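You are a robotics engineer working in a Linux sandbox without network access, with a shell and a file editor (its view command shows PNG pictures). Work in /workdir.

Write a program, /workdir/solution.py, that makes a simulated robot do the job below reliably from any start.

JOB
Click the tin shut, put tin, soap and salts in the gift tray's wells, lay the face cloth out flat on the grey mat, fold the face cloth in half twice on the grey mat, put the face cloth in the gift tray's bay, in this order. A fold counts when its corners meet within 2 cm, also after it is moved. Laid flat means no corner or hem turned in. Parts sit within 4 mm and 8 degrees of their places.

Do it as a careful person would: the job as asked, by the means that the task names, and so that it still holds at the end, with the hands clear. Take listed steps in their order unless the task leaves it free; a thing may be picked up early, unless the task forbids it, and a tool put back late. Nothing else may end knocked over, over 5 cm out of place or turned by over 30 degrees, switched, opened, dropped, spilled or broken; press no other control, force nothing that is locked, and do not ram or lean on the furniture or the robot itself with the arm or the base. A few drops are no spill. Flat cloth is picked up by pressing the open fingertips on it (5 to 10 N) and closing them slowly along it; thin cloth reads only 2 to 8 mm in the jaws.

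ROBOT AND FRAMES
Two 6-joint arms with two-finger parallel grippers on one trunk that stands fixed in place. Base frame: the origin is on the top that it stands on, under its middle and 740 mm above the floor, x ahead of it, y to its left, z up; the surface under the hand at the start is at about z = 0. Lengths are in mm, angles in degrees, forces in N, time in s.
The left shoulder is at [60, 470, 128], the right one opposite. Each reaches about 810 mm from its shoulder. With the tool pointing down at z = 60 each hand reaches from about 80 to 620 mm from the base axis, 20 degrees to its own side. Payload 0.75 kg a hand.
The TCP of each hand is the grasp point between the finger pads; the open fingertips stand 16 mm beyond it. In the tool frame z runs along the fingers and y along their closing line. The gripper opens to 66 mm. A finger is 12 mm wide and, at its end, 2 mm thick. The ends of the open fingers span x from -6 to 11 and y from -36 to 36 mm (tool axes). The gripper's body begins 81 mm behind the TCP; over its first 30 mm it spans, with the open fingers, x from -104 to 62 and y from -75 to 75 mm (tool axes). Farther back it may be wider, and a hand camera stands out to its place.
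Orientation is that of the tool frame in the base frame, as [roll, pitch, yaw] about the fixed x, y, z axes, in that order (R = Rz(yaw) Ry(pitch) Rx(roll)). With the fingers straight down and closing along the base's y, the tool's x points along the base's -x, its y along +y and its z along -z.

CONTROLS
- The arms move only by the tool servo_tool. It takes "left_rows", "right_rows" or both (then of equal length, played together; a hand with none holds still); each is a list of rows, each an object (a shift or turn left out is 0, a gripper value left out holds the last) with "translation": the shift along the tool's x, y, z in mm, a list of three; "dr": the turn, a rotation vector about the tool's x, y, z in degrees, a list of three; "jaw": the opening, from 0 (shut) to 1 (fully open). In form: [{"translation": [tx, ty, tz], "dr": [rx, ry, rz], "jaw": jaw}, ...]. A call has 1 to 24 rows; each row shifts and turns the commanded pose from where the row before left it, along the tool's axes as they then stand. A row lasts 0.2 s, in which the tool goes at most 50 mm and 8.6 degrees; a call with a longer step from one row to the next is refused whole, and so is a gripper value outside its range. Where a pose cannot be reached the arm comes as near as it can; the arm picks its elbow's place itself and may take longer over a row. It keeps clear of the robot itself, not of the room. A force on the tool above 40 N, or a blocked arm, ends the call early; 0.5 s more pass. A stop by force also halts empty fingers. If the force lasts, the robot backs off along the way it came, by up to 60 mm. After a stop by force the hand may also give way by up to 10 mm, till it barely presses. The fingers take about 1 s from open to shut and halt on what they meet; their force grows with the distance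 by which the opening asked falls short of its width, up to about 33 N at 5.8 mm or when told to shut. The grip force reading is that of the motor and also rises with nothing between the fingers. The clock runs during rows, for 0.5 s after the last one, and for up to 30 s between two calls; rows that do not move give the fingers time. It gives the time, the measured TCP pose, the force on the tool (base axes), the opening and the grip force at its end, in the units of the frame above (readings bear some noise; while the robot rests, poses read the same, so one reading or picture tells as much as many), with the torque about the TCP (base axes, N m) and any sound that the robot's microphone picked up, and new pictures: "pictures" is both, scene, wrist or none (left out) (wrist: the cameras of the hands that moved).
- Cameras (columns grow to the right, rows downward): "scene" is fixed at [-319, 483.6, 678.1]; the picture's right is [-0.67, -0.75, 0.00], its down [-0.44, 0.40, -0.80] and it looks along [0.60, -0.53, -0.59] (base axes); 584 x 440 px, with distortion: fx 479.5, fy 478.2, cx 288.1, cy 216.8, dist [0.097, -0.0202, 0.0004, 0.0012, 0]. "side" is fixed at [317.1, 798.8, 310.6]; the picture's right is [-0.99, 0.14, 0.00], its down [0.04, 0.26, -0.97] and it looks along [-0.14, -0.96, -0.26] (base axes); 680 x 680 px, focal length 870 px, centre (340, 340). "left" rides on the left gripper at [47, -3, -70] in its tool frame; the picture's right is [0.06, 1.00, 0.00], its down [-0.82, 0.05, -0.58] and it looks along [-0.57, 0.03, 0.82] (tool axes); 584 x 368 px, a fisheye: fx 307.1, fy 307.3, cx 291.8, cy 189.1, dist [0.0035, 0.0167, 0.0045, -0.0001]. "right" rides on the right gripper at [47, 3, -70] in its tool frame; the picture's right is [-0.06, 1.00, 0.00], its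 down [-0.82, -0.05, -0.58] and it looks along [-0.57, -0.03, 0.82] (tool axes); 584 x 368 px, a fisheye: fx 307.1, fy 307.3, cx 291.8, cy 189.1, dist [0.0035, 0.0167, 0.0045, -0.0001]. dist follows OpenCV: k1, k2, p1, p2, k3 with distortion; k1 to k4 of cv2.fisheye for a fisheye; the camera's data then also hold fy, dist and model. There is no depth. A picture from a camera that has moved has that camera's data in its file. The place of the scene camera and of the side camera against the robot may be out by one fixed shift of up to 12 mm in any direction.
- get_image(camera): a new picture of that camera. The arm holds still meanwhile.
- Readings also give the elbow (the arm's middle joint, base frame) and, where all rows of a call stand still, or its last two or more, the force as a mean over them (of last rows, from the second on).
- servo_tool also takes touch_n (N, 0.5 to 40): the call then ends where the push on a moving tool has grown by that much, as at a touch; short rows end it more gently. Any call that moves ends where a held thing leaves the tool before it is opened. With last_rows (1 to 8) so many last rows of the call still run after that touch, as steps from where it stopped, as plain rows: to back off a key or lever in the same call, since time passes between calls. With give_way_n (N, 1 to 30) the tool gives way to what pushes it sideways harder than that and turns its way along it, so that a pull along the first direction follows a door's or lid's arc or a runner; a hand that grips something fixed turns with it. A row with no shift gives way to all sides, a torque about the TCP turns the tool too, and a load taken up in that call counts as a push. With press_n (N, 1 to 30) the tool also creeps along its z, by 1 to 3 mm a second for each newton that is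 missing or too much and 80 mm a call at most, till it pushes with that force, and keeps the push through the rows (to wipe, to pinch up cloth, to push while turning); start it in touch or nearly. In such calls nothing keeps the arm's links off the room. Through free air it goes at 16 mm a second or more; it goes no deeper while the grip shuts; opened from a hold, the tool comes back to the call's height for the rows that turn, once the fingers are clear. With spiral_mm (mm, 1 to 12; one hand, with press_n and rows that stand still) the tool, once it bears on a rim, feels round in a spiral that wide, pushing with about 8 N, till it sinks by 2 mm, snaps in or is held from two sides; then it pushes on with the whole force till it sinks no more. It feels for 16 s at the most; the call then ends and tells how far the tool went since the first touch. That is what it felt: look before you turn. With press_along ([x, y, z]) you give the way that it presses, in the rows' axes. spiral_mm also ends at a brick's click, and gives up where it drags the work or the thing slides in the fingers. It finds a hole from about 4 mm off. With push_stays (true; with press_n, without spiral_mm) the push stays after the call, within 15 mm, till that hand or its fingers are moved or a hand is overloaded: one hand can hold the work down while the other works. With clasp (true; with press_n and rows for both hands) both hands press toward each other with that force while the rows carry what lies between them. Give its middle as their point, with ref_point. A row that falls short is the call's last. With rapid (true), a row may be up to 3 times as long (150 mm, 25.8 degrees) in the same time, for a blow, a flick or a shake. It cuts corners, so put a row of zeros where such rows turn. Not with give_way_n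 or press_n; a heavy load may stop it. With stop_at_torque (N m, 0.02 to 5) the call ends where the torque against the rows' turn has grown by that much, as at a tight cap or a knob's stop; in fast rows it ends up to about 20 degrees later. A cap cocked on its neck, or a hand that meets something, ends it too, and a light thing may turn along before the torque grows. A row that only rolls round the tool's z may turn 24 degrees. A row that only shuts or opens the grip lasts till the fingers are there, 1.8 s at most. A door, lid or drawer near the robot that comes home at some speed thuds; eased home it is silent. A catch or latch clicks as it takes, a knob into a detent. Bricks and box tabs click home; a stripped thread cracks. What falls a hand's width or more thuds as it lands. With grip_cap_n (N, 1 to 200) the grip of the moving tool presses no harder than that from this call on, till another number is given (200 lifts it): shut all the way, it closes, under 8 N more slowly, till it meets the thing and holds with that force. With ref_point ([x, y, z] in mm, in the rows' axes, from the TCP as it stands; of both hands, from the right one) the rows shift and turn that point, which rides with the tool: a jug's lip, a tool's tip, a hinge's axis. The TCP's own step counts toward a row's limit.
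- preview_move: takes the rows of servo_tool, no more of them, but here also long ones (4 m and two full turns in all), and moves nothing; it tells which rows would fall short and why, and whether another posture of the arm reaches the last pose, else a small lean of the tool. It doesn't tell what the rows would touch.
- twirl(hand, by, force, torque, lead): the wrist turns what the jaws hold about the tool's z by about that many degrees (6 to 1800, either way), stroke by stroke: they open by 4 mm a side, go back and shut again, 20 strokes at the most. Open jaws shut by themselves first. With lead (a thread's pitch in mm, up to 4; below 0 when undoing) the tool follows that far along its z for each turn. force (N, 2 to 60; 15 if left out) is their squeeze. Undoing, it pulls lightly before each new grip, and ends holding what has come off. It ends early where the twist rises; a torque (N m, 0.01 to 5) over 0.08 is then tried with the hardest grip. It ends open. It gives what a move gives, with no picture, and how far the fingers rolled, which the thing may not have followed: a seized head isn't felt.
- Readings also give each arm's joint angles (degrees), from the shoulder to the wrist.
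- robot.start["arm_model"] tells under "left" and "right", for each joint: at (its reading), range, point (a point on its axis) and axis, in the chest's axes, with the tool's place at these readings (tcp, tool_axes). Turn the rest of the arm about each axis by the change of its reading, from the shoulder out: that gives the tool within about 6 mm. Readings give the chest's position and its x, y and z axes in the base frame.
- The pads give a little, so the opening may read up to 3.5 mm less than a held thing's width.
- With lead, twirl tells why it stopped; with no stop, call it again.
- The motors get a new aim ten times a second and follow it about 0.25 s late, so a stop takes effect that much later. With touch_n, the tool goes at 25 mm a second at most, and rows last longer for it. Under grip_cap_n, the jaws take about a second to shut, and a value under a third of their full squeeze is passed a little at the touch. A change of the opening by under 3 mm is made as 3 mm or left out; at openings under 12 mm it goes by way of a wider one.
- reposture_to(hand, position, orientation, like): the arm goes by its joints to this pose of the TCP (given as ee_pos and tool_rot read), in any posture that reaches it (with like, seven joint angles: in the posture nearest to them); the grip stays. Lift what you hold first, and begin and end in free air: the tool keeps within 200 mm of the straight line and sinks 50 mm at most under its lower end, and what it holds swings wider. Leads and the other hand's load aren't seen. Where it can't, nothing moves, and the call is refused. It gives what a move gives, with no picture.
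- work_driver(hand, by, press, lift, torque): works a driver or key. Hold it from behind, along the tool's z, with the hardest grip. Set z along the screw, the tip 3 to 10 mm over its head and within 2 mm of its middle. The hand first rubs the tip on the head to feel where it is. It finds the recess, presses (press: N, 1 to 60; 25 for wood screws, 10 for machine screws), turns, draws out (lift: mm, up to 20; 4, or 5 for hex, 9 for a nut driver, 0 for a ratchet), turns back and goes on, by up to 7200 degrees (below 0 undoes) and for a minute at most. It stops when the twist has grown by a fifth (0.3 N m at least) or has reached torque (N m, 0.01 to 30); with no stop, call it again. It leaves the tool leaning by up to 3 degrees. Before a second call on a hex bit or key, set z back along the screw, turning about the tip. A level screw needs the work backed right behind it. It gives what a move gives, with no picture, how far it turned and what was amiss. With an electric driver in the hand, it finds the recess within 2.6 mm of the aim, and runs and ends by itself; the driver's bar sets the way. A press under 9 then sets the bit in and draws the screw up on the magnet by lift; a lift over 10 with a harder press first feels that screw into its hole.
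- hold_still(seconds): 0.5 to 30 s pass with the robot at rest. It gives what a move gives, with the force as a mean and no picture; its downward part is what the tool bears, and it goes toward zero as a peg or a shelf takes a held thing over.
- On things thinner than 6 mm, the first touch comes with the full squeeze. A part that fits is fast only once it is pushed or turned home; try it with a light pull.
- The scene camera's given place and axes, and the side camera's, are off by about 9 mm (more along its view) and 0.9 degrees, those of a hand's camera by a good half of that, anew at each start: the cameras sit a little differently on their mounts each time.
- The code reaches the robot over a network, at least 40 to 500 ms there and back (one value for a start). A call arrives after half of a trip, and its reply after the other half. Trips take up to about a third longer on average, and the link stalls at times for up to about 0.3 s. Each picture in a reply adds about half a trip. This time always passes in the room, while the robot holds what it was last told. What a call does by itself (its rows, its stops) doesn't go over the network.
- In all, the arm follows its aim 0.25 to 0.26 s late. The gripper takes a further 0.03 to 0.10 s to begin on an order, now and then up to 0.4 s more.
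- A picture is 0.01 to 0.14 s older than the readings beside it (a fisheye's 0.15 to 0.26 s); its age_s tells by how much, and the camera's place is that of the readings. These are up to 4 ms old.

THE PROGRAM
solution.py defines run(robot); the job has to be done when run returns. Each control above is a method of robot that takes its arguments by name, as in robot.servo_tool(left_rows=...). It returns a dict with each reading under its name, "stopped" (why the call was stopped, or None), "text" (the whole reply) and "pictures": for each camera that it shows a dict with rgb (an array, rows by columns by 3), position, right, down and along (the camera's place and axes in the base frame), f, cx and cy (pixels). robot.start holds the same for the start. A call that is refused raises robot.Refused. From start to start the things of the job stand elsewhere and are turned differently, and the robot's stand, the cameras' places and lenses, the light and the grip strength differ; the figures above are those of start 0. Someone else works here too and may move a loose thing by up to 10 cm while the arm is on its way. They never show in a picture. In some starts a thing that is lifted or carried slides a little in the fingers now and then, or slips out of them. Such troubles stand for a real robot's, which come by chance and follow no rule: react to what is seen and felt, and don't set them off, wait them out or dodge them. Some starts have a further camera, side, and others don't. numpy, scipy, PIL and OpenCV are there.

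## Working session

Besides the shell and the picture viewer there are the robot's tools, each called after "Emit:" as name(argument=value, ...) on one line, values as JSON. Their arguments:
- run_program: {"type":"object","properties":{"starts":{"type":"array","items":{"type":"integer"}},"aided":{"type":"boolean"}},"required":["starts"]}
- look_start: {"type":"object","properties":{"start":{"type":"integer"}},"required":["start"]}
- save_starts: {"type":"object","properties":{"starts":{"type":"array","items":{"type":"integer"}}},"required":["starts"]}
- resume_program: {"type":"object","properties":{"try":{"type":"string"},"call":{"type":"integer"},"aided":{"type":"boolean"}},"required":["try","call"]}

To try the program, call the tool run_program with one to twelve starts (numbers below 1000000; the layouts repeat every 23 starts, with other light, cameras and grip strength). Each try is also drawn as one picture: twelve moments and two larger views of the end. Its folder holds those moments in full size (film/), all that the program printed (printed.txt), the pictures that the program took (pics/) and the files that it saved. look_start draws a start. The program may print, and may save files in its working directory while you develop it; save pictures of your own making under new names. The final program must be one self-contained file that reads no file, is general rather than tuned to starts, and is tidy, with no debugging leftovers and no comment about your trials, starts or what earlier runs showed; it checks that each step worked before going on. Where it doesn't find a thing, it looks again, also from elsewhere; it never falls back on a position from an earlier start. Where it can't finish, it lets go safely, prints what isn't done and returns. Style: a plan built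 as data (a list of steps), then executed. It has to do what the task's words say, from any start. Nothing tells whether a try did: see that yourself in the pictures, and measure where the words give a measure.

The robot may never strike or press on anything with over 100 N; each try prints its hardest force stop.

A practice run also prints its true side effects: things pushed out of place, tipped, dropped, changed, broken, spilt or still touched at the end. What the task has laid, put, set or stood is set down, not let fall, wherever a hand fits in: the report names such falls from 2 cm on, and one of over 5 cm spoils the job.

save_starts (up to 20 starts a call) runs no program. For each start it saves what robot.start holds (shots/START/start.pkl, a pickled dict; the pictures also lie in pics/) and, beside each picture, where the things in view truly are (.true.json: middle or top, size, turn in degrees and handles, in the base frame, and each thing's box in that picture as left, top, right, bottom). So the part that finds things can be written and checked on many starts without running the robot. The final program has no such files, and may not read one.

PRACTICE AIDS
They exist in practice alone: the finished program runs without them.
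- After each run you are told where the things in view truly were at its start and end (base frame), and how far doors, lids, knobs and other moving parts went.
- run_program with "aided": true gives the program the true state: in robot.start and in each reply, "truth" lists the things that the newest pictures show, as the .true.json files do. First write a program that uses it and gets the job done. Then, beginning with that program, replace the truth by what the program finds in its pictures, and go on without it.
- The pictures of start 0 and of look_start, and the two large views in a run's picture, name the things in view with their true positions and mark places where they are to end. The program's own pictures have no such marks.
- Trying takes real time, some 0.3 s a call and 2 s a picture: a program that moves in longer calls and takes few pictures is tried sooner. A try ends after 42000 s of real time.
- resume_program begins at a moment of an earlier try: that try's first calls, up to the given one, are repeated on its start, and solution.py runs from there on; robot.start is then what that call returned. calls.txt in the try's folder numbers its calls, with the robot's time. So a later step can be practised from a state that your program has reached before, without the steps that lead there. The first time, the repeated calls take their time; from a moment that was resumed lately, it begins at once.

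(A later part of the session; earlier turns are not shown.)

```bash
cd /workdir && cat src/a_base.py src/z_plan.py src/h_hands.py
```

```text
"""Pack the gift tray: shut the tin, fill the wells, then lay out, fold and pack the face cloth.

Both arms are first calibrated on the tray and the mat, as their own cameras see them. The left hand
handles the small parts. The cloth is rubbed flat, folded by turning its hems over, and carried by its
four corners.
"""

import copy
import math
from collections import namedtuple
from functools import partial

import cv2
import numpy as np
from scipy import ndimage
from scipy.optimize import least_squares
from scipy.spatial.transform import Rotation


class Trouble(Exception):
    """A step that could not be done."""


# ---------------------------------------------------------------- geometry

def turn(vector):
    """Rotation matrix of a rotation vector in degrees."""
    return cv2.Rodrigues(np.radians(np.asarray(vector, float)))[0]


def turn_of(matrix):
    return np.degrees(Rotation.from_matrix(matrix).as_rotvec())


def frame(position, rotation=None):
    matrix = np.eye(4)
    matrix[:3, 3] = position
    if rotation is not None:
        matrix[:3, :3] = rotation
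    return matrix


def flat_frame(x, y, yaw, z=0.0):
    return frame([x, y, z], turn([0, 0, yaw]))


def nudge(step):
    """The frame of a shift and a rotation vector, six numbers."""
    return frame(step[:3], turn(step[3:]))


def inverse(matrix):
    return frame(-matrix[:3, :3].T @ matrix[:3, 3], matrix[:3, :3].T)


def carry(matrix, points):
    return np.asarray(points, float) @ matrix[:3, :3].T + matrix[:3, 3]


def raised(points, z):
    points = np.asarray(points, float)[..., :2]
    return np.concatenate([points, np.full(points.shape[:-1] + (1,), float(z))], -1)


def norm(vector):
    return np.linalg.norm(vector, axis=-1)


def unit(vector):
    vector = np.asarray(vector, float)
    return vector / (norm(vector)[..., None] + 1e-12)


def bearing(vector):
    return math.degrees(math.atan2(vector[1], vector[0]))


def heading(angle):
    return np.array([math.cos(math.radians(angle)), math.sin(math.radians(angle))])


def across(vector):
    """The vector turned left by a right angle."""
    vector = np.asarray(vector, float)
    return np.stack([-vector[..., 1], vector[..., 0]], -1)


def wrap(angle, period=360.0):
    return (angle + period / 2) % period - period / 2


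def distance_to_leg(point, start, end):
    way = end - start
    return norm(start + way * np.clip((point - start) @ way / (way @ way + 1e-9), 0, 1) - point)


def outside_box(points, centre, size):
    """How far points lie outside a box; below 0 inside it."""
    return (np.abs(points[..., :2] - np.asarray(centre)) - np.asarray(size) / 2).max(-1)


# ---------------------------------------------------------------- cameras

class Camera:
    """A picture with its lens; `place` takes camera axes to the base frame."""

    def __init__(self, picture):
        axes = np.array([picture["right"], picture["down"], picture["along"]], float).T
        self.rgb = np.asarray(picture["rgb"])
        self.place = frame(picture["position"], Rotation.from_matrix(axes).as_matrix())
        self.focal = np.array([picture["f"], picture.get("fy", picture["f"])], float)
        self.centre = np.array([picture["cx"], picture["cy"]], float)
        self.dist = np.array(picture.get("dist", np.zeros(5)), float)
        self.fisheye = picture.get("model") == "fisheye"

    def _stretch(self, angle):
        k, square = self.dist, angle * angle
        return 1 + square * (k[0] + square * (k[1] + square * (k[2] + square * k[3])))

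    def project(self, local):
        """Pixels of points given in camera axes."""
        if self.fisheye:
            radius = np.hypot(local[..., 0], local[..., 1]) + 1e-9
            angle = np.arctan2(radius, local[..., 2])
            flat = local[..., :2] * (angle * self._stretch(angle) / radius)[..., None]
        else:
            k, depth = self.dist, np.maximum(local[..., 2], 1e-3)
            x, y = local[..., 0] / depth, local[..., 1] / depth
            square = np.minimum(x * x + y * y, 2.0)
            gain = 1 + square * (k[0] + square * (k[1] + square * k[4]))
            flat = np.stack([x * gain + 2 * k[2] * x * y + k[3] * (square + 2 * x * x),
                             y * gain + k[2] * (square + 2 * y * y) + 2 * k[3] * x * y], -1)
        return flat * self.focal + self.centre

    def pixels(self, points):
        return self.project(carry(inverse(self.place), points))

    def rays(self, pixels):
        """Unit rays of pixels, in camera axes."""
        pixels = np.asarray(pixels, float)
        flat = (pixels - self.centre) / self.focal
        if self.fisheye:
            radius = norm(flat) + 1e-9
            angle = radius
            for _ in range(8):
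                angle = radius / self._stretch(angle)
            return np.concatenate([flat * (np.sin(angle) / radius)[..., None], np.cos(angle)[..., None]], -1)
        rays = raised(flat, 1)
        for _ in range(6):
            rays[..., :2] += (pixels - self.project(rays)) / self.focal
        return unit(rays)

    def on_plane(self, pixels, z):
        """Where the pixels' rays meet the level plane at height z."""
        rays = self.rays(pixels) @ self.place[:3, :3].T
        return self.place[:3, 3] + rays * ((z - self.place[2, 3]) / np.minimum(rays[..., 2], -1e-3))[..., None]


# ---------------------------------------------------------------- arms

DOWN = np.diag([-1.0, 1.0, -1.0])
TIP = np.array([3.5, 0.0, 15.5])
FULL_GAP = 66.0
JOINTS = [0, 1, 3, 4, 5, 6]
JOINT_LAG = np.array([0.1, 0.52, 0.35, 0.07, 0.1, 0.06])


def stance(point, z, yaw, lean=(0.0, 0.0)):
    """A hand's pose: the point between the fingertips, the way its camera faces, and
    the level vector (degrees) by which the fingers point away from straight down."""
    return np.array([point[0], point[1], z, yaw, lean[0], lean[1]], float)


def tool_frame(pose):
    rotation = turn([pose[5], -pose[4], 0]) @ turn([0, 0, pose[3]]) @ DOWN
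    return frame(pose[:3] - rotation @ TIP, rotation)


def stance_of(tool, near):
    """The pose of a tool frame, with the equivalent of its yaw that is nearest to `near`."""
    fingers = tool[:3, 2]
    lean = unit(fingers[:2]) * math.degrees(math.atan2(norm(fingers[:2]), -fingers[2]))
    upright = turn([lean[1], -lean[0], 0]).T @ tool[:3, :3]
    tip = carry(tool, TIP)
    return stance(tip, tip[2], near + wrap(bearing(-upright[:, 0]) - near), lean)


def swung(pose, lean):
    """The pose with the fingers swung about their tips by a further lean."""
    rotation = turn([lean[1], -lean[0], 0]) @ tool_frame(pose)[:3, :3]
    return stance_of(frame(pose[:3] - rotation @ TIP, rotation), pose[3])


def shifted(pose, shift=(0.0, 0.0), up=0.0):
    return pose + np.array([shift[0], shift[1], up, 0, 0, 0])


class Arm:
    """One arm's kinematics, its readings and the joint offsets found by calibration."""

    def __init__(self, side, start):
        model = start["arm_model"][side]
        chest = frame(start["chest position"], np.array(start["chest axes"], float).T)
        self.side = side
        self.zero = np.array(model["at"], float)[JOINTS]
        self.limits = np.array(model["range"], float)[JOINTS]
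        self.points = carry(chest, np.array(model["point"])[JOINTS])
        self.axes = unit(np.array(model["axis"], float)[JOINTS]) @ chest[:3, :3].T
        self.home = chest @ frame(model["tcp"], Rotation.from_matrix(np.array(model["tool_axes"]).T).as_matrix())
        self.base = self.points[0, :2]
        self.span = norm(self.points[2] - self.points[1]) + norm(self.points[4] - self.points[2])
        self.hand_length = norm(self.home[:3, 3] - self.points[4])
        self.offsets = np.zeros(6)
        self.update(start)
        self.given_mount = inverse(self.read) @ Camera(start["pictures"][side]).place
        self.mount = self.given_mount
        self.goal = self.pose()
        self.aimed, self.drift = self.joints, np.zeros(6)

    def update(self, reply):
        side = self.side
        rotation = Rotation.from_euler("xyz", reply[side + "_tool_rot"], degrees=True).as_matrix()
        self.read = frame(reply[side + "_ee_pos"], rotation)
        self.joints = np.array(reply[side + "_joint angles"], float)[JOINTS]
        self.force = np.array(reply[side + "_ft_force"], float)
        self.gap = float(reply[side + "_finger_gap"])
        self.grip = float(reply[side + "_grasp_force"])

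    def chain(self, joints):
        """The tool's frame and each joint's axis and point at these joint angles."""
        moved, axes, points = np.eye(4), [], []
        for axis, point, angle in zip(self.axes, self.points, joints - self.zero):
            axes.append(moved[:3, :3] @ axis)
            points.append(carry(moved, point))
            rotation = turn(axis * angle)
            moved = moved @ frame(point - rotation @ point, rotation)
        return moved @ self.home, np.array(axes), np.array(points)

    def tool(self, joints):
        return self.chain(joints)[0]

    def solve(self, target, joints):
        """Joint angles for a tool frame, starting from `joints`, and the miss in mm."""
        for _ in range(40):
            now, axes, points = self.chain(joints)
            miss = np.r_[target[:3, 3] - now[:3, 3], 200 * np.radians(turn_of(target[:3, :3] @ now[:3, :3].T))]
            if norm(miss) < 0.02:
                break
            slope = np.r_[np.cross(axes, now[:3, 3] - points).T, 200 * axes.T]
            step = np.degrees(np.linalg.solve(slope.T @ slope + 25 * np.eye(6), slope.T @ miss))
            joints = np.clip(joints + step * min(1.0, 20 / np.abs(step).max()), *self.limits.T)
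        return joints, norm(miss)

    def correction(self, joints, offsets=None):
        """Takes a frame on the hand from where it is read to where it truly is."""
        offsets = self.offsets if offsets is None else offsets
        return self.tool(joints + offsets) @ inverse(self.tool(joints))

    def true_tool(self):
        return self.correction(self.joints) @ self.read

    def outward(self, point):
        """Bearing of a point from the arm's base."""
        return bearing(np.asarray(point[:2]) - self.base)

    def facing(self, point, yaw, period=360.0):
        """The equivalent of `yaw` that turns the wrist least at that point."""
        ahead = self.outward(point)
        return ahead + wrap(yaw - ahead, period)

    def pose(self):
        tool = self.true_tool()
        return stance_of(tool, self.outward(carry(tool, TIP)))

    def posture(self, pose):
        """Joint angles for a pose, elbow up and wrist unflipped, and the miss in mm."""
        joints = self.zero.copy()
        swing = self.outward(pose) - self.outward(self.home[:3, 3])
        joints[0] += swing * self.axes[0, 2]
        joints[5] += (pose[3] - swing - bearing(-self.home[:3, 0])) * self.axes[5, 2]
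        return self.solve(tool_frame(pose), np.clip(joints, *self.limits.T))

    def reaches(self, pose):
        """Whether the pose is within reach, with room at the joints' ends."""
        wrist = carry(tool_frame(pose), [0, 0, -self.hand_length])
        if norm(wrist - self.points[1]) > self.span - 12 or abs(pose[3] - self.outward(pose)) > 175:
            return False
        joints, miss = self.posture(pose)
        room = np.minimum(joints - self.limits[:, 0], self.limits[:, 1] - joints)
        return bool(miss < 0.5 and room.min() > 6 and joints[4] > 12)


# ---------------------------------------------------------------- the plan

Step = namedtuple("Step", "name action mend", defaults=[None])
MOST_MENDS = 4


def plan(world):
    """The steps in their order. After a trouble, a step's `mend` tells which action to go on from."""
    packer = Packer(world)
    folder = Folder(world, packer)
    return [
        Step("find the gift tray and the grey mat", world.survey),
        Step("click the tin shut", packer.shut_tin),
        Step("put the tin in its well", partial(packer.fill_well, SHUT_TIN)),
        Step("put the soap in its well", partial(packer.fill_well, SOAP)),
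        Step("put the salts in their well", partial(packer.fill_well, SALTS)),
        Step("make room on the mat", folder.make_room),
        Step("lay the face cloth out flat", folder.lay_flat),
        Step("fold the face cloth in half", folder.fold_once),
        Step("fold the face cloth in half again", folder.fold_twice),
        Step("put the face cloth in the bay", folder.pack),
        Step("have the gift tray where it stood", folder.put_tray_back),
    ]


def clear_hands(world):
    """Set down whatever is held, let go, and take both hands up and away."""
    rig = world.rig
    for arm in world.arms:
        if arm.gap > 2 and arm.grip > 2:
            rig.go(arm, shifted(arm.goal, up=min(8 - arm.goal[2], 0)), touch_n=12)
            rig.stay([arm], 3, jaw=min(arm.gap + 30, FULL_GAP))
        if arm.goal[2] < 90:
            rig.go(arm, world.within_reach(arm, shifted(arm.goal, up=95 - arm.goal[2])), speed=100)
    for arm in world.arms[::-1]:
        world.travel(arm, world.rest_pose(arm))


def run(robot):
    world = World(Rig(robot))
    steps = plan(world)
    index = mends = 0
    while index < len(steps):
        step = steps[index]
        try:
            step.action()
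            index += 1
        except (Trouble, robot.Refused) as trouble:
            print("! could not " + step.name + ":", trouble)
            clear_hands(world)
            if step.mend is None or mends == MOST_MENDS:
                print("! not done:", "; ".join(step.name for step in steps[index:]))
                return
    clear_hands(world)


# ---------------------------------------------------------------- cloth moves

class Hem:
    """One hand's part in a fold. It takes the hem `inset` from a corner, one finger beyond the hem, and turns it
    over till that corner lies `bias` off the lying one. Both come with their neighbours along their hems."""

    DEPTH, GAP, DRAG, RISE, LEAN, OPEN = 46.0, 60.0, 25.0, 85.0, 45, 40.0
    CURL = {1: 19.5, 2: 19.5}

    def __init__(self, arm, corners, lying, inset, layers, bias=(0.0, 0.0), twist=0.0, length=CLOTH_SIDE):
        self.arm, self.inset, self.layers, self.bias, self.length = arm, inset, layers, bias, length
        self.corner, self.along = corners[0], unit(corners[1] - corners[0])
        self.lying, self.lying_along = lying[0], unit(lying[1] - lying[0])
        self.side = np.sign(across(self.along) @ (self.lying - self.corner))
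        self.way = across(self.along) * self.side
        self.twist = twist + wrap(bearing(self.lying_along) - bearing(self.along))
        self.tilt = self.end_tilt = self.lean = 0.0
        self.taut = None

    def upright(self):
        point = self.corner + self.along * self.inset + self.way * (self.DEPTH - self.GAP / 2)
        return stance(point, 0, self.arm.facing(point, bearing(self.along)), self.along * self.tilt)

    def grip(self, height=0.0):
        """The pose for the pinch, leaning so that one finger meets the cloth as the other meets the mat."""
        back = -self.along * height * math.tan(math.radians(self.tilt))
        return swung(shifted(self.upright(), back, height), self.way * (2 + 2.5 * self.layers))

    def drawn(self, draw):
        return shifted(self.upright(), -self.way * draw, LAYER * self.layers + 6)

    def end(self):
        """Where to let go. The flap in the jaws is what the taut cloth lacks of its length, and it uncurls."""
        flap = self.length - (self.lying - self.taut[:2]) @ self.way + self.CURL[self.layers]
        along = heading(bearing(self.along) + self.twist)
        point = self.lying + self.bias + along * self.inset - across(along) * self.side * flap
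        height = LAYER * (self.layers + 1) + self.OPEN / 2 * math.sin(math.radians(self.lean))
        return stance(point, height, self.taut[3] + self.twist, along * self.end_tilt)

    def arc(self, tenths):
        """Poses along the way over, on which the fingers come to lean so that the flap falls forward."""
        end = self.end()
        return [swung(shifted(self.taut + (end - self.taut) * (1 - math.cos(angle)) / 2, up=self.RISE * math.sin(angle)),
                      -self.way * self.lean * np.clip((angle - 0.9) / 1.7, 0, 1))
                for angle in np.multiply(tenths, math.pi / 10)]

    def release(self):
        """The poses by which the open fingers draw out from under the flap."""
        end = self.arc([10])[0]
        out = end - np.r_[50 * tool_frame(end)[:3, 2], 0, 0, 0]
        return [out, swung(shifted(out, up=30), self.way * self.lean)]

    def first_poses(self, draw):
        return [self.drawn(draw), self.grip(), self.grip(60)]

    def last_poses(self, draw):
        trial = copy.copy(self)
        trial.taut, trial.lying = self.drawn(draw), self.lying - self.way * (draw + self.DRAG)
        return trial.release() + trial.arc((10, 9, 8, 6, 4, 2))


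class Hands:
    """The ways of looking at, sliding, pinching and laying cloth."""

    VIEWS = ((470, 150, -20), (520, -150, -20), (520, 90, -20), (540, -90, -20), (540, 0, -20))

    def __init__(self, world):
        self.world, self.rig = world, world.rig
        self.left, self.right = world.arms

    def glance(self, arm, point, distance, twist, tilt, height):
        """The cloth in two pictures from one pose, the fingers open and shut, each filling in the other."""
        self.world.park(self.left if arm is self.right else self.right)
        camera = self.world.look(arm, point, distance, twist, tilt, 25)
        if camera is None:
            return None
        self.rig.stay([arm], 6, jaw=0, pictures="wrist")
        shut = self.world.camera(arm)
        darker = cv2.GaussianBlur(brightness(camera.rgb) - brightness(shut.rgb), (0, 0), 1.5) > 30
        hidden = ndimage.binary_dilation(ndimage.binary_opening(darker, iterations=2), iterations=4)
        shut.rgb = np.where(hidden[..., None], camera.rgb, shut.rgb)
        return ClothView(shut, height)

    def view(self, arm, point, height=CLOTH_HEIGHT, scale=1.0):
        """The most complete view that can be had of the cloth near a point; None if it does not show."""
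        best = None
        for distance, twist, tilt in self.VIEWS:
            view = self.glance(arm, point, distance * scale, twist, tilt, height)
            if view is None or view.area < 3000:
                if best is None and view is not None:
                    return None
                continue
            print("   view", view.middle, "area %.2f" % (view.area / CLOTH_SIDE ** 2), "open %.2f" % view.open.mean())  # DEBUG
            best = view if best is None or view.open.mean() > best.open.mean() else best
            if view.whole:
                break
            point = view.middle
        return best

    def fits(self, arm, pose):
        return self.world.headroom(pose) > 6 and self.world.can_stand(arm, pose, 20)

    def leaned(self, arm, pose, axis=None, most=45):
        """The pose with the least added lean that suits the arm, along `axis` if given; None if there is none."""
        ways = [heading(arm.outward(pose) + more) for more in (0, 45, -45, 90, -90, 135, -135, 180)]
        for lean in range(0, most + 1, 3):
            for way in (ways if axis is None else [axis, -axis])[:None if lean else 1]:
                candidate = pose + np.r_[0, 0, 0, 0, way * lean]
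                if self.fits(arm, candidate):
                    return candidate
        return None

    def reach(self, arm, pose, axis=None):
        found = self.leaned(arm, pose, axis)
        if found is None:
            print("! unreachable", arm.side, pose)  # DEBUG
            raise Trouble("the face cloth is out of the " + arm.side + " hand's reach")
        return found

    def come_down(self, poses, gap, height):
        """Bring the fingertips from above to `height` over their poses."""
        if len(poses) == 1:
            self.world.park(self.left if self.right in poses else self.right)
        return all(self.world.travel(arm, self.reach(arm, shifted(pose, up=60)), jaw=gap, rest=0)
                   for arm, pose in sorted(poses.items(), key=lambda item: item[0] is self.left)) and all(
            self.rig.move({arm: [shifted(pose, up=up)] for arm, pose in poses.items()}, speed=70, rest=0)
            for up in (height + 8, height))

    def rise(self, arms, jaw=None):
        self.rig.move({arm: [self.leaned(arm, shifted(arm.goal, up=50)) if self.fits(arm, arm.goal)
                             else shifted(arm.goal, up=50)] for arm in arms}, speed=120, rest=0, jaw=jaw)

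    def slide(self, strokes, force=4.0, height=9):
        """Press shut fingertips on the cloth and draw it along; `strokes` gives each arm's line of points."""
        for apart in (8, 16, 24, 32):
            paths = {}
            for arm, points in strokes.items():
                side = 1 if arm is self.right else -1
                poses = [stance(point, 0, 90 * side, (-6, apart * side)) if len(strokes) > 1
                         else stance(point, 0, arm.outward(np.mean(points, 0))) for point in points]
                paths[arm] = np.array([self.reach(arm, pose) for pose in poses])
            if len(paths) == 1 or min(room_between(*poses) for poses in zip(*paths.values())) > 15:
                break
        else:
            raise Trouble("the hands have no room side by side")
        if self.come_down({arm: path[0] for arm, path in paths.items()}, 0, height):
            run = np.r_[0, np.cumsum(np.max([norm(np.diff(path[:, :2], axis=0)) for path in paths.values()], 0) + 1)]
            marks = np.r_[np.linspace(0, run[-1], int(np.clip(run[-1] / 18, 3, 16)) + 1)[1:], run[-1]]
            self.rig.play({arm: [None] * 7 + [shifted(np.array([np.interp(mark, run, values) for values in path.T]),
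                                                      up=height) for mark in marks]
                           for arm, path in paths.items()}, press_n=force)
        self.rise(strokes)

    def pinch(self, grips, height, force, gap):
        """Press the open fingertips down from `height` over their poses and close them slowly."""
        down = np.mean([-tool_frame(pose)[2, :3] for pose in grips.values()], 0)
        if all(self.rig.move({arm: [shifted(pose, up=up)] for arm, pose in grips.items()}, speed=70, rest=0)
               for up in (height + 9, height)):
            for still in (7, 3, 3):
                if self.rig.stay(grips, still + 4, press_n=force, press_along=unit(down).tolist(),
                                 jaw={arm: min(arm.gap, gap) * np.r_[np.ones(still), 2 / 3, 1 / 3, 0] for arm in grips}):
                    break
        if not self.holds(grips):
            raise Trouble("the face cloth was not caught")

    def holds(self, arms):
        return all(2.5 < arm.gap < 30 and arm.grip > 2 for arm in arms)

    def carry(self, paths, speed, **options):
        if not (self.rig.move(paths, speed=speed, **options) and self.holds(paths)):
            raise Trouble("the face cloth slipped from the fingers")

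    def fit_together(self, hems, poses):
        return ((len(hems) == 1 or min(room_between(*pair) for pair in zip(*poses)) > 35)
                and all(self.fits(hem.arm, pose) for hem, own in zip(hems, poses) for pose in own))

    def fit_start(self, hems, draw):
        """Tilt the hands so that they reach the hems; the draw, cut short if need be."""
        for draw in np.r_[np.arange(draw, 10, -12), 10]:
            for tilt in sorted(range(-36, 37, 4), key=abs):
                for hem in hems:
                    hem.tilt = tilt
                if self.fit_together(hems, [hem.first_poses(draw) for hem in hems]):
                    return draw
        raise Trouble("the face cloth's hem is out of reach")

    def fit_end(self, hems, draw):
        """Give the hands as much of their lean at the fold's end as there is room for."""
        for lean in range(Hem.LEAN, -1, -5):
            for tilt in sorted(range(-24, 25, 8), key=abs):
                for hem in hems:
                    hem.lean, hem.end_tilt = lean, tilt
                if self.fit_together(hems, [hem.last_poses(draw) for hem in hems]):
                    return
        raise Trouble("there is no room to fold the face cloth")

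    def sight_corner(self, hem, corner, legs):
        found = ClothView(self.world.camera(hem.arm), LAYER * hem.layers / 2).corner_near(corner, legs)
        print("!  corner", None if found is None else (found - corner).round(1))  # DEBUG
        return found

    def turn_over(self, hems, draw):
        """Pinch the hems, draw the cloth taut, carry them over onto the lying corners and let the flaps fall."""
        rig, arms, thickness = self.rig, [hem.arm for hem in hems], LAYER * hems[0].layers
        draw = self.fit_start(hems, draw)
        self.fit_end(hems, draw)
        print("!  plan", hems[0].tilt, round(draw), hems[0].lean, hems[0].end_tilt, uv(self, hems[0].way, hems[0].lying))  # DEBUG
        if self.left not in arms:
            self.world.park(self.left)
        for hem in hems[::-1]:
            self.world.travel(hem.arm, hem.grip(60), jaw=Hem.GAP, rest=0)
        rig.move({hem.arm: [hem.grip(45)] for hem in hems}, speed=70, rest=2, pictures="wrist")
        for hem in hems:
            hem.corner = self.sight_corner(hem, hem.corner, (hem.along * 90, hem.way * 50))
            if hem.corner is None:
                raise Trouble("the face cloth is not where it was")
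        self.pinch({hem.arm: hem.grip() for hem in hems}, thickness + 3, 6, Hem.GAP)
        print("!  took", [arm.gap for arm in arms], [(hem.arm.pose() - hem.grip())[:3].round() for hem in hems], uv(self, hems[0].way, hems[0].lying))  # DEBUG
        for hem in hems:
            hem.inset = (hem.arm.pose()[:2] - hem.corner) @ hem.along
        self.carry({hem.arm: [hem.drawn(3), hem.drawn(draw)] for hem in hems}, 70)
        for hem in hems:
            hem.taut = np.r_[hem.arm.pose()[:3], hem.arm.goal[3:]]
            hem.lying = hem.lying - hem.way * (draw + Hem.DRAG)
        print("!  taut", [hem.taut[:3].round(1) for hem in hems], uv(self, hems[0].way, hems[0].lying))  # DEBUG
        self.carry({hem.arm: hem.arc(range(1, 6)) for hem in hems}, 90, rest=2, pictures="wrist")
        for hem in hems:
            seen = self.sight_corner(hem, hem.lying, (hem.lying_along * max(hem.inset, 50), -hem.way * 50))
            hem.lying = hem.lying if seen is None else seen
        print("!  apex", ["%.1f" % (hem.length - (hem.lying - hem.taut[:2]) @ hem.way) for hem in hems], uv(self, hems[0].way, hems[0].lying))  # DEBUG
        self.carry({hem.arm: hem.arc(range(6, 10)) for hem in hems}, 80, rest=0)
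        self.carry({hem.arm: hem.arc([10]) for hem in hems}, 60, pictures="wrist")  # DEBUG pictures
        print("!  down", [(arm.pose() - arm.goal)[:3].round() for arm in arms], uv(self, hems[0].way, hems[0].lying))  # DEBUG
        rig.stay(arms, 3, jaw=Hem.OPEN)
        print("!  open", uv(self, hems[0].way, hems[0].lying))  # DEBUG
        rig.move({hem.arm: hem.release() for hem in hems}, speed=70, rest=2, pictures="wrist")
        print("!  done", uv(self, hems[0].way, hems[0].lying), tell(self, hems[0].way))  # DEBUG
```

```bash
cd /workdir && cat src/i_folder.py src/e_cloth_view.py src/b_rig.py
```

```text
# ---------------------------------------------------------------- laying out, folding and packing the cloth

class Folder:
    """The steps with the face cloth."""

    SKEW, FOLDED_X = 8.0, 150.0
    TWIST, INSET, DEPTH = 1, 54, 26

    def __init__(self, world, packer):
        self.world, self.packer, self.hands = world, packer, Hands(world)
        self.left, self.right = world.arms
        self.tray_home = self.goal = self.view = None

    # ------------------------------------------------------------ room on the mat

    def tray_edge(self):
        """How far to the right the tray reaches."""
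        return carry(self.world.tray, raised(box_corners((0, 0), TRAY_SIZE), 0))[:, 1].min()

    def make_room(self):
        """Choose the cloth's place on the mat, and slide the tray off it if need be."""
        mat, slack = self.world.mat[:2, 3], (np.array(MAT_SIZE) - CLOTH_SIDE) / 2 - 10
        self.goal = np.array([mat[0] + slack[0], np.clip(-195, mat[1] - slack[1], mat[1] + slack[1])])
        lack = self.goal[1] + CLOTH_SIDE / 2 + 15 - self.tray_edge()
        if lack > 0:
            self.tray_home = self.world.tray[:2, 3] if self.tray_home is None else self.tray_home
            self.packer.slide_tray(self.world.tray[:2, 3] + [0, lack + 25])

    def put_tray_back(self):
        if self.tray_home is not None:
            self.packer.slide_tray(self.tray_home)

    # ------------------------------------------------------------ seeing

    def find(self, point=None, height=CLOTH_HEIGHT, scale=1.0):
        """Look at the cloth where it is expected, else all over the table."""
        spots = [(self.right, self.goal + offset) for offset in ([80, -280], [0, 0], [220, -100], [120, -450])]
        spots += [(self.left, self.world.tray[:2, 3]), (self.left, np.array([400.0, 150.0]))]
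        for arm, spot in ([] if point is None else [(self.right, point)]) + spots:
            self.view = self.hands.view(arm, spot, height, scale)
            if self.view is not None:
                return self.view
            scale = 1.0
        raise Trouble("the face cloth could not be found")

    def lies_flat(self):
        sheet = Sheet(self.view.outline)
        print("!  sheet %.2f" % (self.view.area / CLOTH_SIDE ** 2), sheet.sides.round(), "%.1f" % sheet.misfit, self.view.whole, tell(self))  # DEBUG
        return self.view.whole and sheet.misfit < 13 and np.abs(sheet.sides - CLOTH_SIDE).max() < 12

    def goal_corners(self, inset=0.0):
        return np.roll(box_corners(self.goal, np.full(2, CLOTH_SIDE - 2 * inset)), -1, 0)

    def lies_in_place(self):
        sheet = Sheet(self.view.outline)
        return norm(sheet.corners - self.goal_corners()).max() < 35 and outside_box(
            carry(inverse(self.world.mat), raised(sheet.corners, 0)), (0, 0), MAT_SIZE).max() < 4

    # ------------------------------------------------------------ laying out

    def draw_out(self):
        """Draw the heap by its best corner to the far left of the mat."""
        end = self.goal + [200, 115]
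        corners = [corner for corner in self.view.corners() if corner.flaw < 6]
        print("   corners", [(c.point.round(), round(c.inward), round(float(c.flaw), 1)) for c in corners])  # DEBUG
        if corners:
            start = min(corners, key=lambda corner: corner.flaw + norm(corner.point - end) / 40).inside(22)
        else:
            start = self.view.front(unit(end - self.view.middle), 18)
        self.hands.slide({self.right: (start, end)})
        self.find(end + unit(start - end) * 150)

    def near_hem(self):
        """Two neighbouring corners, left and right, by which both hands can draw the cloth to its place."""
        corners = [corner for corner in self.view.corners() if corner.flaw < 6]
        print("   corners", [(c.point.round(), round(c.inward), round(float(c.flaw), 1)) for c in corners])  # DEBUG
        pairs = [(a, b) for a in corners for b in corners
                 if 200 < norm(a.point - b.point) < 295 and abs(wrap(bearing(a.point - b.point) - 90)) < 60
                 and (self.view.middle - a.point) @ across(b.point - a.point) > 0
                 and self.hands.leaned(self.left, stance(a.inside(24), 0, -90), most=30) is not None]
        return min(pairs, key=lambda pair: pair[0].flaw + pair[1].flaw, default=None)

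    def spread(self, hem):
        """Draw the hem taut and square to the mat, then toward the robot."""
        starts, ends = [corner.inside(24) for corner in hem], self.goal_corners(17)[2:] + [[0, 10], [0, -5]]
        x = max(min(start[0] for start in starts) - 10, ends[0][0])
        self.hands.slide({arm: (start, np.array([x, end[1]]), end)
                          for arm, start, end in zip((self.left, self.right), starts, ends)})
        self.find(self.goal)

    def free_run(self, start, way, most):
        """How far a fingertip can draw the cloth that way before it nears the tray, the robot or the wall."""
        for length in range(0, int(most), 10):
            point = start + way * (length + 10)
            if (point[0] > 530 and way[0] > 0 or point[0] < 110 and way[0] < 0
                    or point[1] > self.goal[1] + 115 and way[1] > 0 or point[1] < -580 and way[1] < 0
                    or not 175 < norm(point - self.right.base) < 660):
                return length
        return most

    def draw(self, way, length):
        start = self.view.front(way, 18)
        shift = way * self.free_run(start, way, length)
        print("!  draw", start.round(), shift.round())  # DEBUG
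        self.hands.slide({self.right: (start, start + shift)})
        self.find(self.view.middle + shift)

    def unroll(self):
        """Draw the cloth away from what is turned under, which rolls out behind it."""
        square = self.view.full_square()
        rim = np.vstack([line_edge(a, b, 10)[:, :2] for a, b in zip(square, np.roll(square, -1, 0))] + [square])
        lack = np.maximum(outside_polygon(rim, self.view.outline), 0.1)
        way = -unit(lack ** 2 @ (rim - square.mean(0)))
        length = 2 * lack.max() + 90
        short = length - self.free_run(self.view.front(way, 18), way, length)
        if short > 30:
            self.draw(-way, short)
        self.draw(way, length)

    def lay_flat(self):
        self.find()
        self.draw_out()
        self.smooth()

    def smooth(self):
        spread = False
        for _ in range(8):
            flat, hem = self.lies_flat(), self.near_hem()
            if flat and self.lies_in_place():
                return
            if flat:
                sheet = Sheet(self.view.outline)
                shift = self.goal - sheet.middle
                if hem and (norm(shift) < 50 or unit(shift)[0] < -0.6):
                    self.spread((sheet.corner(2), sheet.corner(3)))
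                else:
                    shift += [110, -15]
                    self.draw(unit(shift), norm(shift))
            elif hem and not spread:
                self.spread(hem)
                spread = True
            else:
                self.unroll()
        raise Trouble("the face cloth would not lie flat")

    # ------------------------------------------------------------ folding

    def fold_once(self):
        """Turn the far hem over toward the robot, askew by what the second fold will take back."""
        sheet = Sheet(self.view.outline)
        far_right, far_left, near_left, near_right = sheet.corners
        side = unit(near_left - near_right)
        way, twist = across(side), -math.degrees(2 * self.SKEW / CLOTH_SIDE) * self.TWIST
        hems = [Hem(self.left, (far_left, far_right), (near_left, near_right), 25, 1, (side - way * self.TWIST) * self.SKEW, twist),
                Hem(self.right, (far_right, far_left), (near_right, near_left), 25, 1, (side + way * self.TWIST) * self.SKEW, twist)]
        self.hands.turn_over(hems, self.FOLDED_X - min(near_left[0], near_right[0]) - Hem.DRAG)
        self.find(hems[0].lying - side * 140 - way * 70, 2 * LAYER - 3, 0.8)
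        strip = Sheet(self.view.outline)
        print("!  strip", strip.sides.round(), "%.1f" % strip.misfit)  # DEBUG
        if strip.misfit > 14 or strip.size[0] > 160 or not 265 < strip.size[1] < 300:
            raise Trouble("the first fold's corners do not meet")

    def fold_twice(self):
        """Turn the strip's right end over onto its left end."""
        strip = Sheet(self.view.outline)
        far_right, far_left, near_left, near_right = strip.corners
        hem = Hem(self.right, (near_right, far_right), (near_left, far_left), self.INSET, 2, -6 * strip.ahead, length=strip.size[1])
        self.hands.turn_over([hem], 0)
        self.find(hem.lying + (hem.along - hem.way) * 70, 3 * LAYER, 0.65)
        square = Sheet(self.view.outline)
        print("!  square", square.sides.round(), "%.1f" % square.misfit)  # DEBUG
        if square.misfit > 16 or square.size.max() > 165:
            raise Trouble("the second fold's corners do not meet")

    # ------------------------------------------------------------ packing

    def ways_into_bay(self, yaw, depth):
        """Paths that lay the hanging cloth along a diagonal of the bay, the easiest first."""
        hands, tray, paths = self.hands, self.world.tray, []
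        hanging = CLOTH_SIDE / math.sqrt(2) - depth
        for quarter in range(4):
            inward = heading(bearing(tray[:, 0]) + 45 + 90 * quarter)
            end = carry(tray, raised(BAY_CENTRE, 0))[:2] - inward * (hanging - depth) / 2
            end = stance(end, BAY_FLOOR + 5, self.left.facing(end, bearing(inward) + yaw))
            path = [hands.leaned(self.left, shifted(end, inward * hanging * run, hanging * rise), most=21)
                    for run, rise in ((1, 1.35), (1, 1), (0.9, 0.75), (0.6, 0.45), (0.3, 0.2), (0.1, 0.06), (0, 0))]
            if all(pose is not None for pose in path):
                paths.append(path)
        return sorted(paths, key=lambda path: abs(path[0][3] - self.left.goal[3]) + 4 * norm(np.array(path)[:, 4:]).max())

    def pack(self):
        """Take the folded cloth by its four corners, so that they stay together, and lay it in the bay."""
        hands, arm, depth = self.hands, self.left, self.DEPTH
        self.packer.find_tray()
        square = Sheet(self.view.outline)
        corner, legs = square.corners[2], unit(square.corners[[1, 3]] - square.corners[2])
        inward = unit(legs.sum(0))
        grip = hands.reach(arm, stance(corner + inward * depth, 0, arm.facing(corner, bearing(inward), 180)), inward)
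        self.world.park(self.right)
        self.world.travel(arm, hands.reach(arm, shifted(grip, up=60)), jaw=FULL_GAP, rest=2, pictures="wrist")
        seen = ClothView(self.world.camera(arm), 2 * LAYER).corner_near(corner, legs * 60)
        print("!  stack", None if seen is None else (seen - corner).round(1), tell(self))  # DEBUG
        if seen is None:
            raise Trouble("the folded face cloth's corners do not show")
        grip = shifted(grip, seen - corner)
        paths = self.ways_into_bay(grip[3] - bearing(inward), depth)
        if not paths:
            raise Trouble("the bay is out of reach")
        hands.pinch({arm: grip}, 5, 2.5, FULL_GAP)
        print("!  took", arm.gap, tell(self))  # DEBUG
        hands.carry({arm: [hands.reach(arm, shifted(grip, inward * run, rise))
                           for run, rise in ((3, 45), (25, 110), (70, 180), (90, 240))]}, 90)
        print("!  hang", arm.gap, tell(self))  # DEBUG
        self.world.travel(arm, paths[0][0], height=240, speed=120)
        hands.carry({arm: paths[0][1:]}, 90)
        print("!  laid", arm.gap, tell(self))  # DEBUG
        hands.rig.stay([arm], 5, jaw=FULL_GAP)
        hands.rise([arm])
        self.view = hands.view(arm, carry(self.world.tray, raised(BAY_CENTRE, 0))[:2], BAY_FLOOR + 3 * LAYER, 0.7)
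        print("!  bay", tell(self), carry(inverse(self.world.tray), trueC(self))[:, :2].mean(0).round())  # DEBUG


# ---------------------------------------------------------------- the cloth in pictures

CLOTH_SIDE, CLOTH_HEIGHT, LAYER = 280.0, 3.0, 6.0


def fit_line(points):
    """A point on the best line, its direction (first point to last) and the points' scatter."""
    middle = points.mean(0)
    _, spread, axes = np.linalg.svd(points - middle, full_matrices=False)
    return middle, axes[0] * np.sign(axes[0] @ (points[-1] - points[0])), spread[1] / math.sqrt(len(points))


def meeting(point_a, way_a, point_b, way_b):
    return point_a + way_a * ((point_b - point_a) @ across(way_b)) / (way_a @ across(way_b) + 1e-9)


class Corner:
    """A corner of the cloth's outline; `flaw` is small for a true corner that lies flat."""

    def __init__(self, point, inward, angle, flaw):
        self.point, self.inward, self.angle, self.flaw = point, inward, angle, flaw

    def inside(self, depth):
        return self.point + depth * heading(self.inward)


def outside_polygon(points, polygon):
    """How far each point lies outside a polygon; below 0 inside it."""
    polygon = np.asarray(polygon, np.float32)
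    return np.array([-cv2.pointPolygonTest(polygon, (float(x), float(y)), True) for x, y in points])


class Sheet:
    """The four-sided figure that fits an outline. Its corners: far right, far left, near left, near right."""

    def __init__(self, outline):
        corners = cv2.boxPoints(cv2.minAreaRect(outline.astype(np.float32))).astype(float)
        corners = np.array(sorted(corners, key=lambda corner: (bearing(corner - corners.mean(0)) + 90) % 360))
        for reach in (16, 6, 4):
            lines = [self.edge(outline, a, b, reach) for a, b in zip(corners, np.roll(corners, -1, 0))]
            corners = np.array([meeting(*lines[k - 1], *lines[k]) for k in range(4)])
        self.corners, self.middle = corners, corners.mean(0)
        self.sides = norm(np.roll(corners, -1, 0) - corners)
        self.ahead = unit(corners[0] + corners[1] - corners[2] - corners[3])
        self.size = np.array([self.sides[1::2].mean(), self.sides[::2].mean()])
        self.misfit = max(np.abs(outside_polygon(outline, corners)).max(), outside_polygon(corners, outline).max() - 2)

    @staticmethod
    def edge(outline, start, end, reach):
        way = unit(end - start)
        share = (outline - start) @ way / norm(end - start)
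        near = (np.abs((outline - start) @ across(way)) < reach) & (np.abs(share - 0.5) < 0.44)
        return fit_line(outline[near][np.argsort(share[near])])[:2] if near.sum() > 12 else (start, way)

    def corner(self, index):
        return Corner(self.corners[index], bearing(self.middle - self.corners[index]), 90.0, 0.0)


class ClothView:
    """The cloth's outline on the table, anticlockwise in steps of 2 mm, from one picture."""

    STEP = 2.0

    def __init__(self, camera, z=CLOTH_HEIGHT):
        self.camera = camera
        self.outline, self.open = np.zeros((0, 2)), np.zeros(0, bool)
        labels, count = ndimage.label(cloth_mask(camera.rgb))
        patches = []
        for label in np.flatnonzero(np.bincount(labels.ravel())[1:] > 300) + 1:
            middle = camera.on_plane(np.argwhere(labels == label).mean(0)[::-1], z)
            if -120 < middle[0] < 620 and abs(middle[1]) < 750:
                patches.append(labels == label)
        self.mask = ndimage.binary_fill_holes(max(patches, key=np.sum)) if patches else None
        if patches:
            self.trace(z)

    def trace(self, z):
        fine = cv2.resize(cv2.GaussianBlur(self.mask.astype(np.float32), (0, 0), 0.6), None, fx=3, fy=3)
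        contours, _ = cv2.findContours((fine > 0.5).astype(np.uint8), cv2.RETR_EXTERNAL, cv2.CHAIN_APPROX_NONE)
        pixels = ndimage.gaussian_filter1d((max(contours, key=len)[:, 0] - 1) / 3, 2, axis=0, mode="wrap")
        points = self.camera.on_plane(pixels, z)[:, :2]
        free = sample(clear_mask(self.camera.rgb, 3).astype(np.uint8), pixels, 0) > 0
        if cv2.contourArea(points.astype(np.float32), True) < 0:
            points, free = points[::-1], free[::-1]
        along = np.r_[0, np.cumsum(np.minimum(norm(np.diff(points, axis=0)), 10))]
        marks = np.arange(0, along[-1], self.STEP)
        self.outline = np.stack([np.interp(marks, along, values) for values in points.T], -1)
        self.open = np.interp(marks, along, free) > 0.99

    @property
    def whole(self):
        return len(self.open) > 0 and self.open.mean() > 0.99

    @property
    def area(self):
        return cv2.contourArea(self.outline.astype(np.float32)) if len(self.outline) else 0.0

    @property
    def middle(self):
        moments = cv2.moments(self.outline.astype(np.float32))
        return np.array([moments["m10"], moments["m01"]]) / moments["m00"]

    def front(self, way, depth):
        """The point `depth` inside the outline, straight that way from its middle."""
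        ray = self.middle + np.outer(np.arange(0, 260, 2.0), way)
        return ray[max(np.flatnonzero(outside_polygon(ray, self.outline) < -depth), default=0)]

    def edge_offset(self, start, end, outward, reach):
        """How far outward of the line from start to end the cloth's edge lies; None if it does not show."""
        if not len(self.outline):
            return None
        share = (self.outline - start) @ (end - start) / norm(end - start) ** 2
        normal = across(unit(end - start))
        offsets = (self.outline - start) @ normal * np.sign(normal @ outward)
        facing = -across(unit(np.roll(self.outline, -2, 0) - np.roll(self.outline, 2, 0))) @ outward
        offsets = offsets[self.open & (share > 0) & (share < 1) & (np.abs(offsets) < reach) & (facing > 0.9)]
        return float(np.median(offsets)) if len(offsets) > 6 else None

    def corner_near(self, corner, legs, reach=22.0):
        """The corner expected at that point, from its two edges that run along `legs`; None if neither shows."""
        for span in (reach, 7.0):
            offsets = [self.edge_offset(corner + unit(leg) * 4, corner + leg, -unit(other), span)
                       for leg, other in (legs, legs[::-1])]
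            corner = corner - sum(unit(other) * (offset or 0.0) for offset, other in zip(offsets, legs[::-1]))
        print("   corner", offsets)  # DEBUG
        return None if offsets == [None, None] else corner

    def full_square(self):
        """The corners of the square that the cloth would cover if it lay open."""
        best = (-1.0, None)
        for angle in range(90):
            axes = np.array([heading(angle), heading(angle + 90)])
            local = self.outline @ axes.T
            ends = np.array([np.percentile(local, 2, 0) + CLOTH_SIDE / 2, np.percentile(local, 98, 0) - CLOTH_SIDE / 2])
            for x, y in np.ndindex(2, 2):
                centre = np.array([ends[x, 0], ends[y, 1]])
                score = np.exp(-(outside_box(local, centre, (CLOTH_SIDE, CLOTH_SIDE)) / 4) ** 2).sum()
                if score > best[0]:
                    best = (score, box_corners(centre, (CLOTH_SIDE, CLOTH_SIDE)) @ axes)
        return best[1]

    def corners(self, leg=34):
        """The outline's sharp corners, the best first."""
        count, far, near = len(self.outline), round(leg / self.STEP), 3
        if count < 4 * far:
            return []
        before, after = (unit(np.roll(self.outline, shift, 0) - self.outline) for shift in (7, -7))
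        bend = np.where((across(after) * before).sum(1) > 0, (before * after).sum(1), -1)
        found = []
        for index in np.flatnonzero((bend > -0.62) & (bend == ndimage.maximum_filter1d(bend, 13, mode="wrap"))):
            legs = [(index + way * np.arange(near, far + 1)) % count for way in (-1, 1)]
            if not self.open[(index + np.arange(-10, 11)) % count].all():
                continue
            legs = [leg[np.logical_and.accumulate(self.open[leg])] for leg in legs]
            (point_a, way_a, scatter_a), (point_b, way_b, scatter_b) = (fit_line(self.outline[leg]) for leg in legs)
            point = meeting(point_a, way_a, point_b, way_b)
            angle = math.degrees(math.acos(np.clip(way_a @ way_b, -1, 1)))
            flaw = abs(angle - 90) / 10 + scatter_a + scatter_b + norm(self.outline - point).min() / 2
            found.append(Corner(point, bearing(way_a + way_b), angle, flaw))
        return sorted(found, key=lambda corner: corner.flaw)


# ---------------------------------------------------------------- motion

class Rig:
    """Both arms, moved along paths of true poses."""

    def __init__(self, robot):
        self.robot = robot
        self.left, self.right = Arm("left", robot.start), Arm("right", robot.start)
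        self.reply = robot.start
        self.snaps = 0

    def call(self, name, **arguments):
        self.reply = getattr(self.robot, name)(**arguments)
        for arm in (self.left, self.right):
            arm.update(self.reply)
        self.snaps += any("snap" in line or "click" in line
                          for line in self.reply["text"].splitlines() if line.startswith("heard"))
        return self.reply

    def move(self, paths, speed=160.0, rest=1, jaw=None, **options):
        """Play `paths` (arm: list of poses, of equal length) together; True if not stopped."""
        tracks = {arm: [] for arm in paths}
        last = {arm: arm.goal for arm in paths}
        for poses in zip(*paths.values()):
            steps = [pose - last[arm] for arm, pose in zip(paths, poses)]
            count = max(1, *(math.ceil(max(norm(step[:3]) / (0.2 * speed), norm(step[3:]) / 7.0) - 1e-6)
                             for step in steps))
            for arm, step in zip(paths, steps):
                tracks[arm] += [last[arm] + step * (k + 1) / count for k in range(count)]
                last[arm] = tracks[arm][-1]
        return self.play({arm: track + track[-1:] * rest for arm, track in tracks.items()}, jaw, **options)

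    def go(self, arm, *poses, **options):
        return self.move({arm: poses}, **options)

    def lower(self, arm, pose, heights, **options):
        """Come down on a pose by steps; each step mends what the joints' friction left of the last."""
        return all(self.go(arm, shifted(pose, up=height), speed=60, **options) for height in heights)

    def stay(self, arms, count=1, jaw=None, **options):
        """Rows that stand still: to work the jaws, to press, or for a picture."""
        return self.play({arm: [None] * count for arm in arms}, jaw, **options)

    def play(self, tracks, jaw=None, pictures=None, **options):
        length = len(next(iter(tracks.values())))
        for first in range(0, length, 24):
            arguments = dict(options)
            if pictures and first + 24 >= length:
                arguments["pictures"] = pictures
            for arm, track in tracks.items():
                gaps = jaw.get(arm) if isinstance(jaw, dict) else jaw
                gaps = list(gaps) if np.ndim(gaps) else [gaps]
                gaps = (gaps + gaps[-1:] * length)[first:first + 24]
                arguments[arm.side + "_rows"] = self.rows(arm, track[first:first + 24], gaps)
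            reply = self.call("servo_tool", **arguments)
            stopped = reply["stopped"] or ("out of reach" in reply["text"]
                                           and any(norm((arm.pose() - arm.goal)[:3]) > 15 for arm in tracks))
            if stopped or "press_n" in options:
                for arm in tracks:
                    arm.goal = arm.pose()
            if stopped:
                return False
        return True

    @staticmethod
    def rows(arm, track, gaps):
        """Rows that take the arm through true poses (None stands still), leading each joint by its lag."""
        joints, _ = arm.solve(arm.read, arm.joints)
        joints = joints - 0.4 * np.clip(joints - arm.aimed, -0.2, 0.2)
        rows, command = [], arm.tool(joints + arm.drift * JOINT_LAG)
        for pose, gap in zip(track, gaps):
            shift = spin = np.zeros(3)
            if pose is not None:
                wanted = arm.solve(tool_frame(pose), joints + arm.offsets)[0] - arm.offsets
                arm.drift = np.clip(arm.drift + (wanted - joints) / 0.12, -1, 1)
                joints, arm.aimed, arm.goal = wanted, wanted, pose
                step = inverse(command) @ arm.tool(joints + arm.drift * JOINT_LAG)
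                shift, spin = (part * min(1.0, most / (norm(part) + 1e-9))
                               for part, most in ((step[:3, 3], 49.5), (turn_of(step[:3, :3]), 8.5)))
                command = command @ nudge(np.r_[shift, spin])
            rows.append({"translation": shift.tolist(), "dr": spin.tolist()})
            if gap is not None:
                rows[-1]["jaw"] = float(np.clip(gap / FULL_GAP, 0, 1))
        return rows
```

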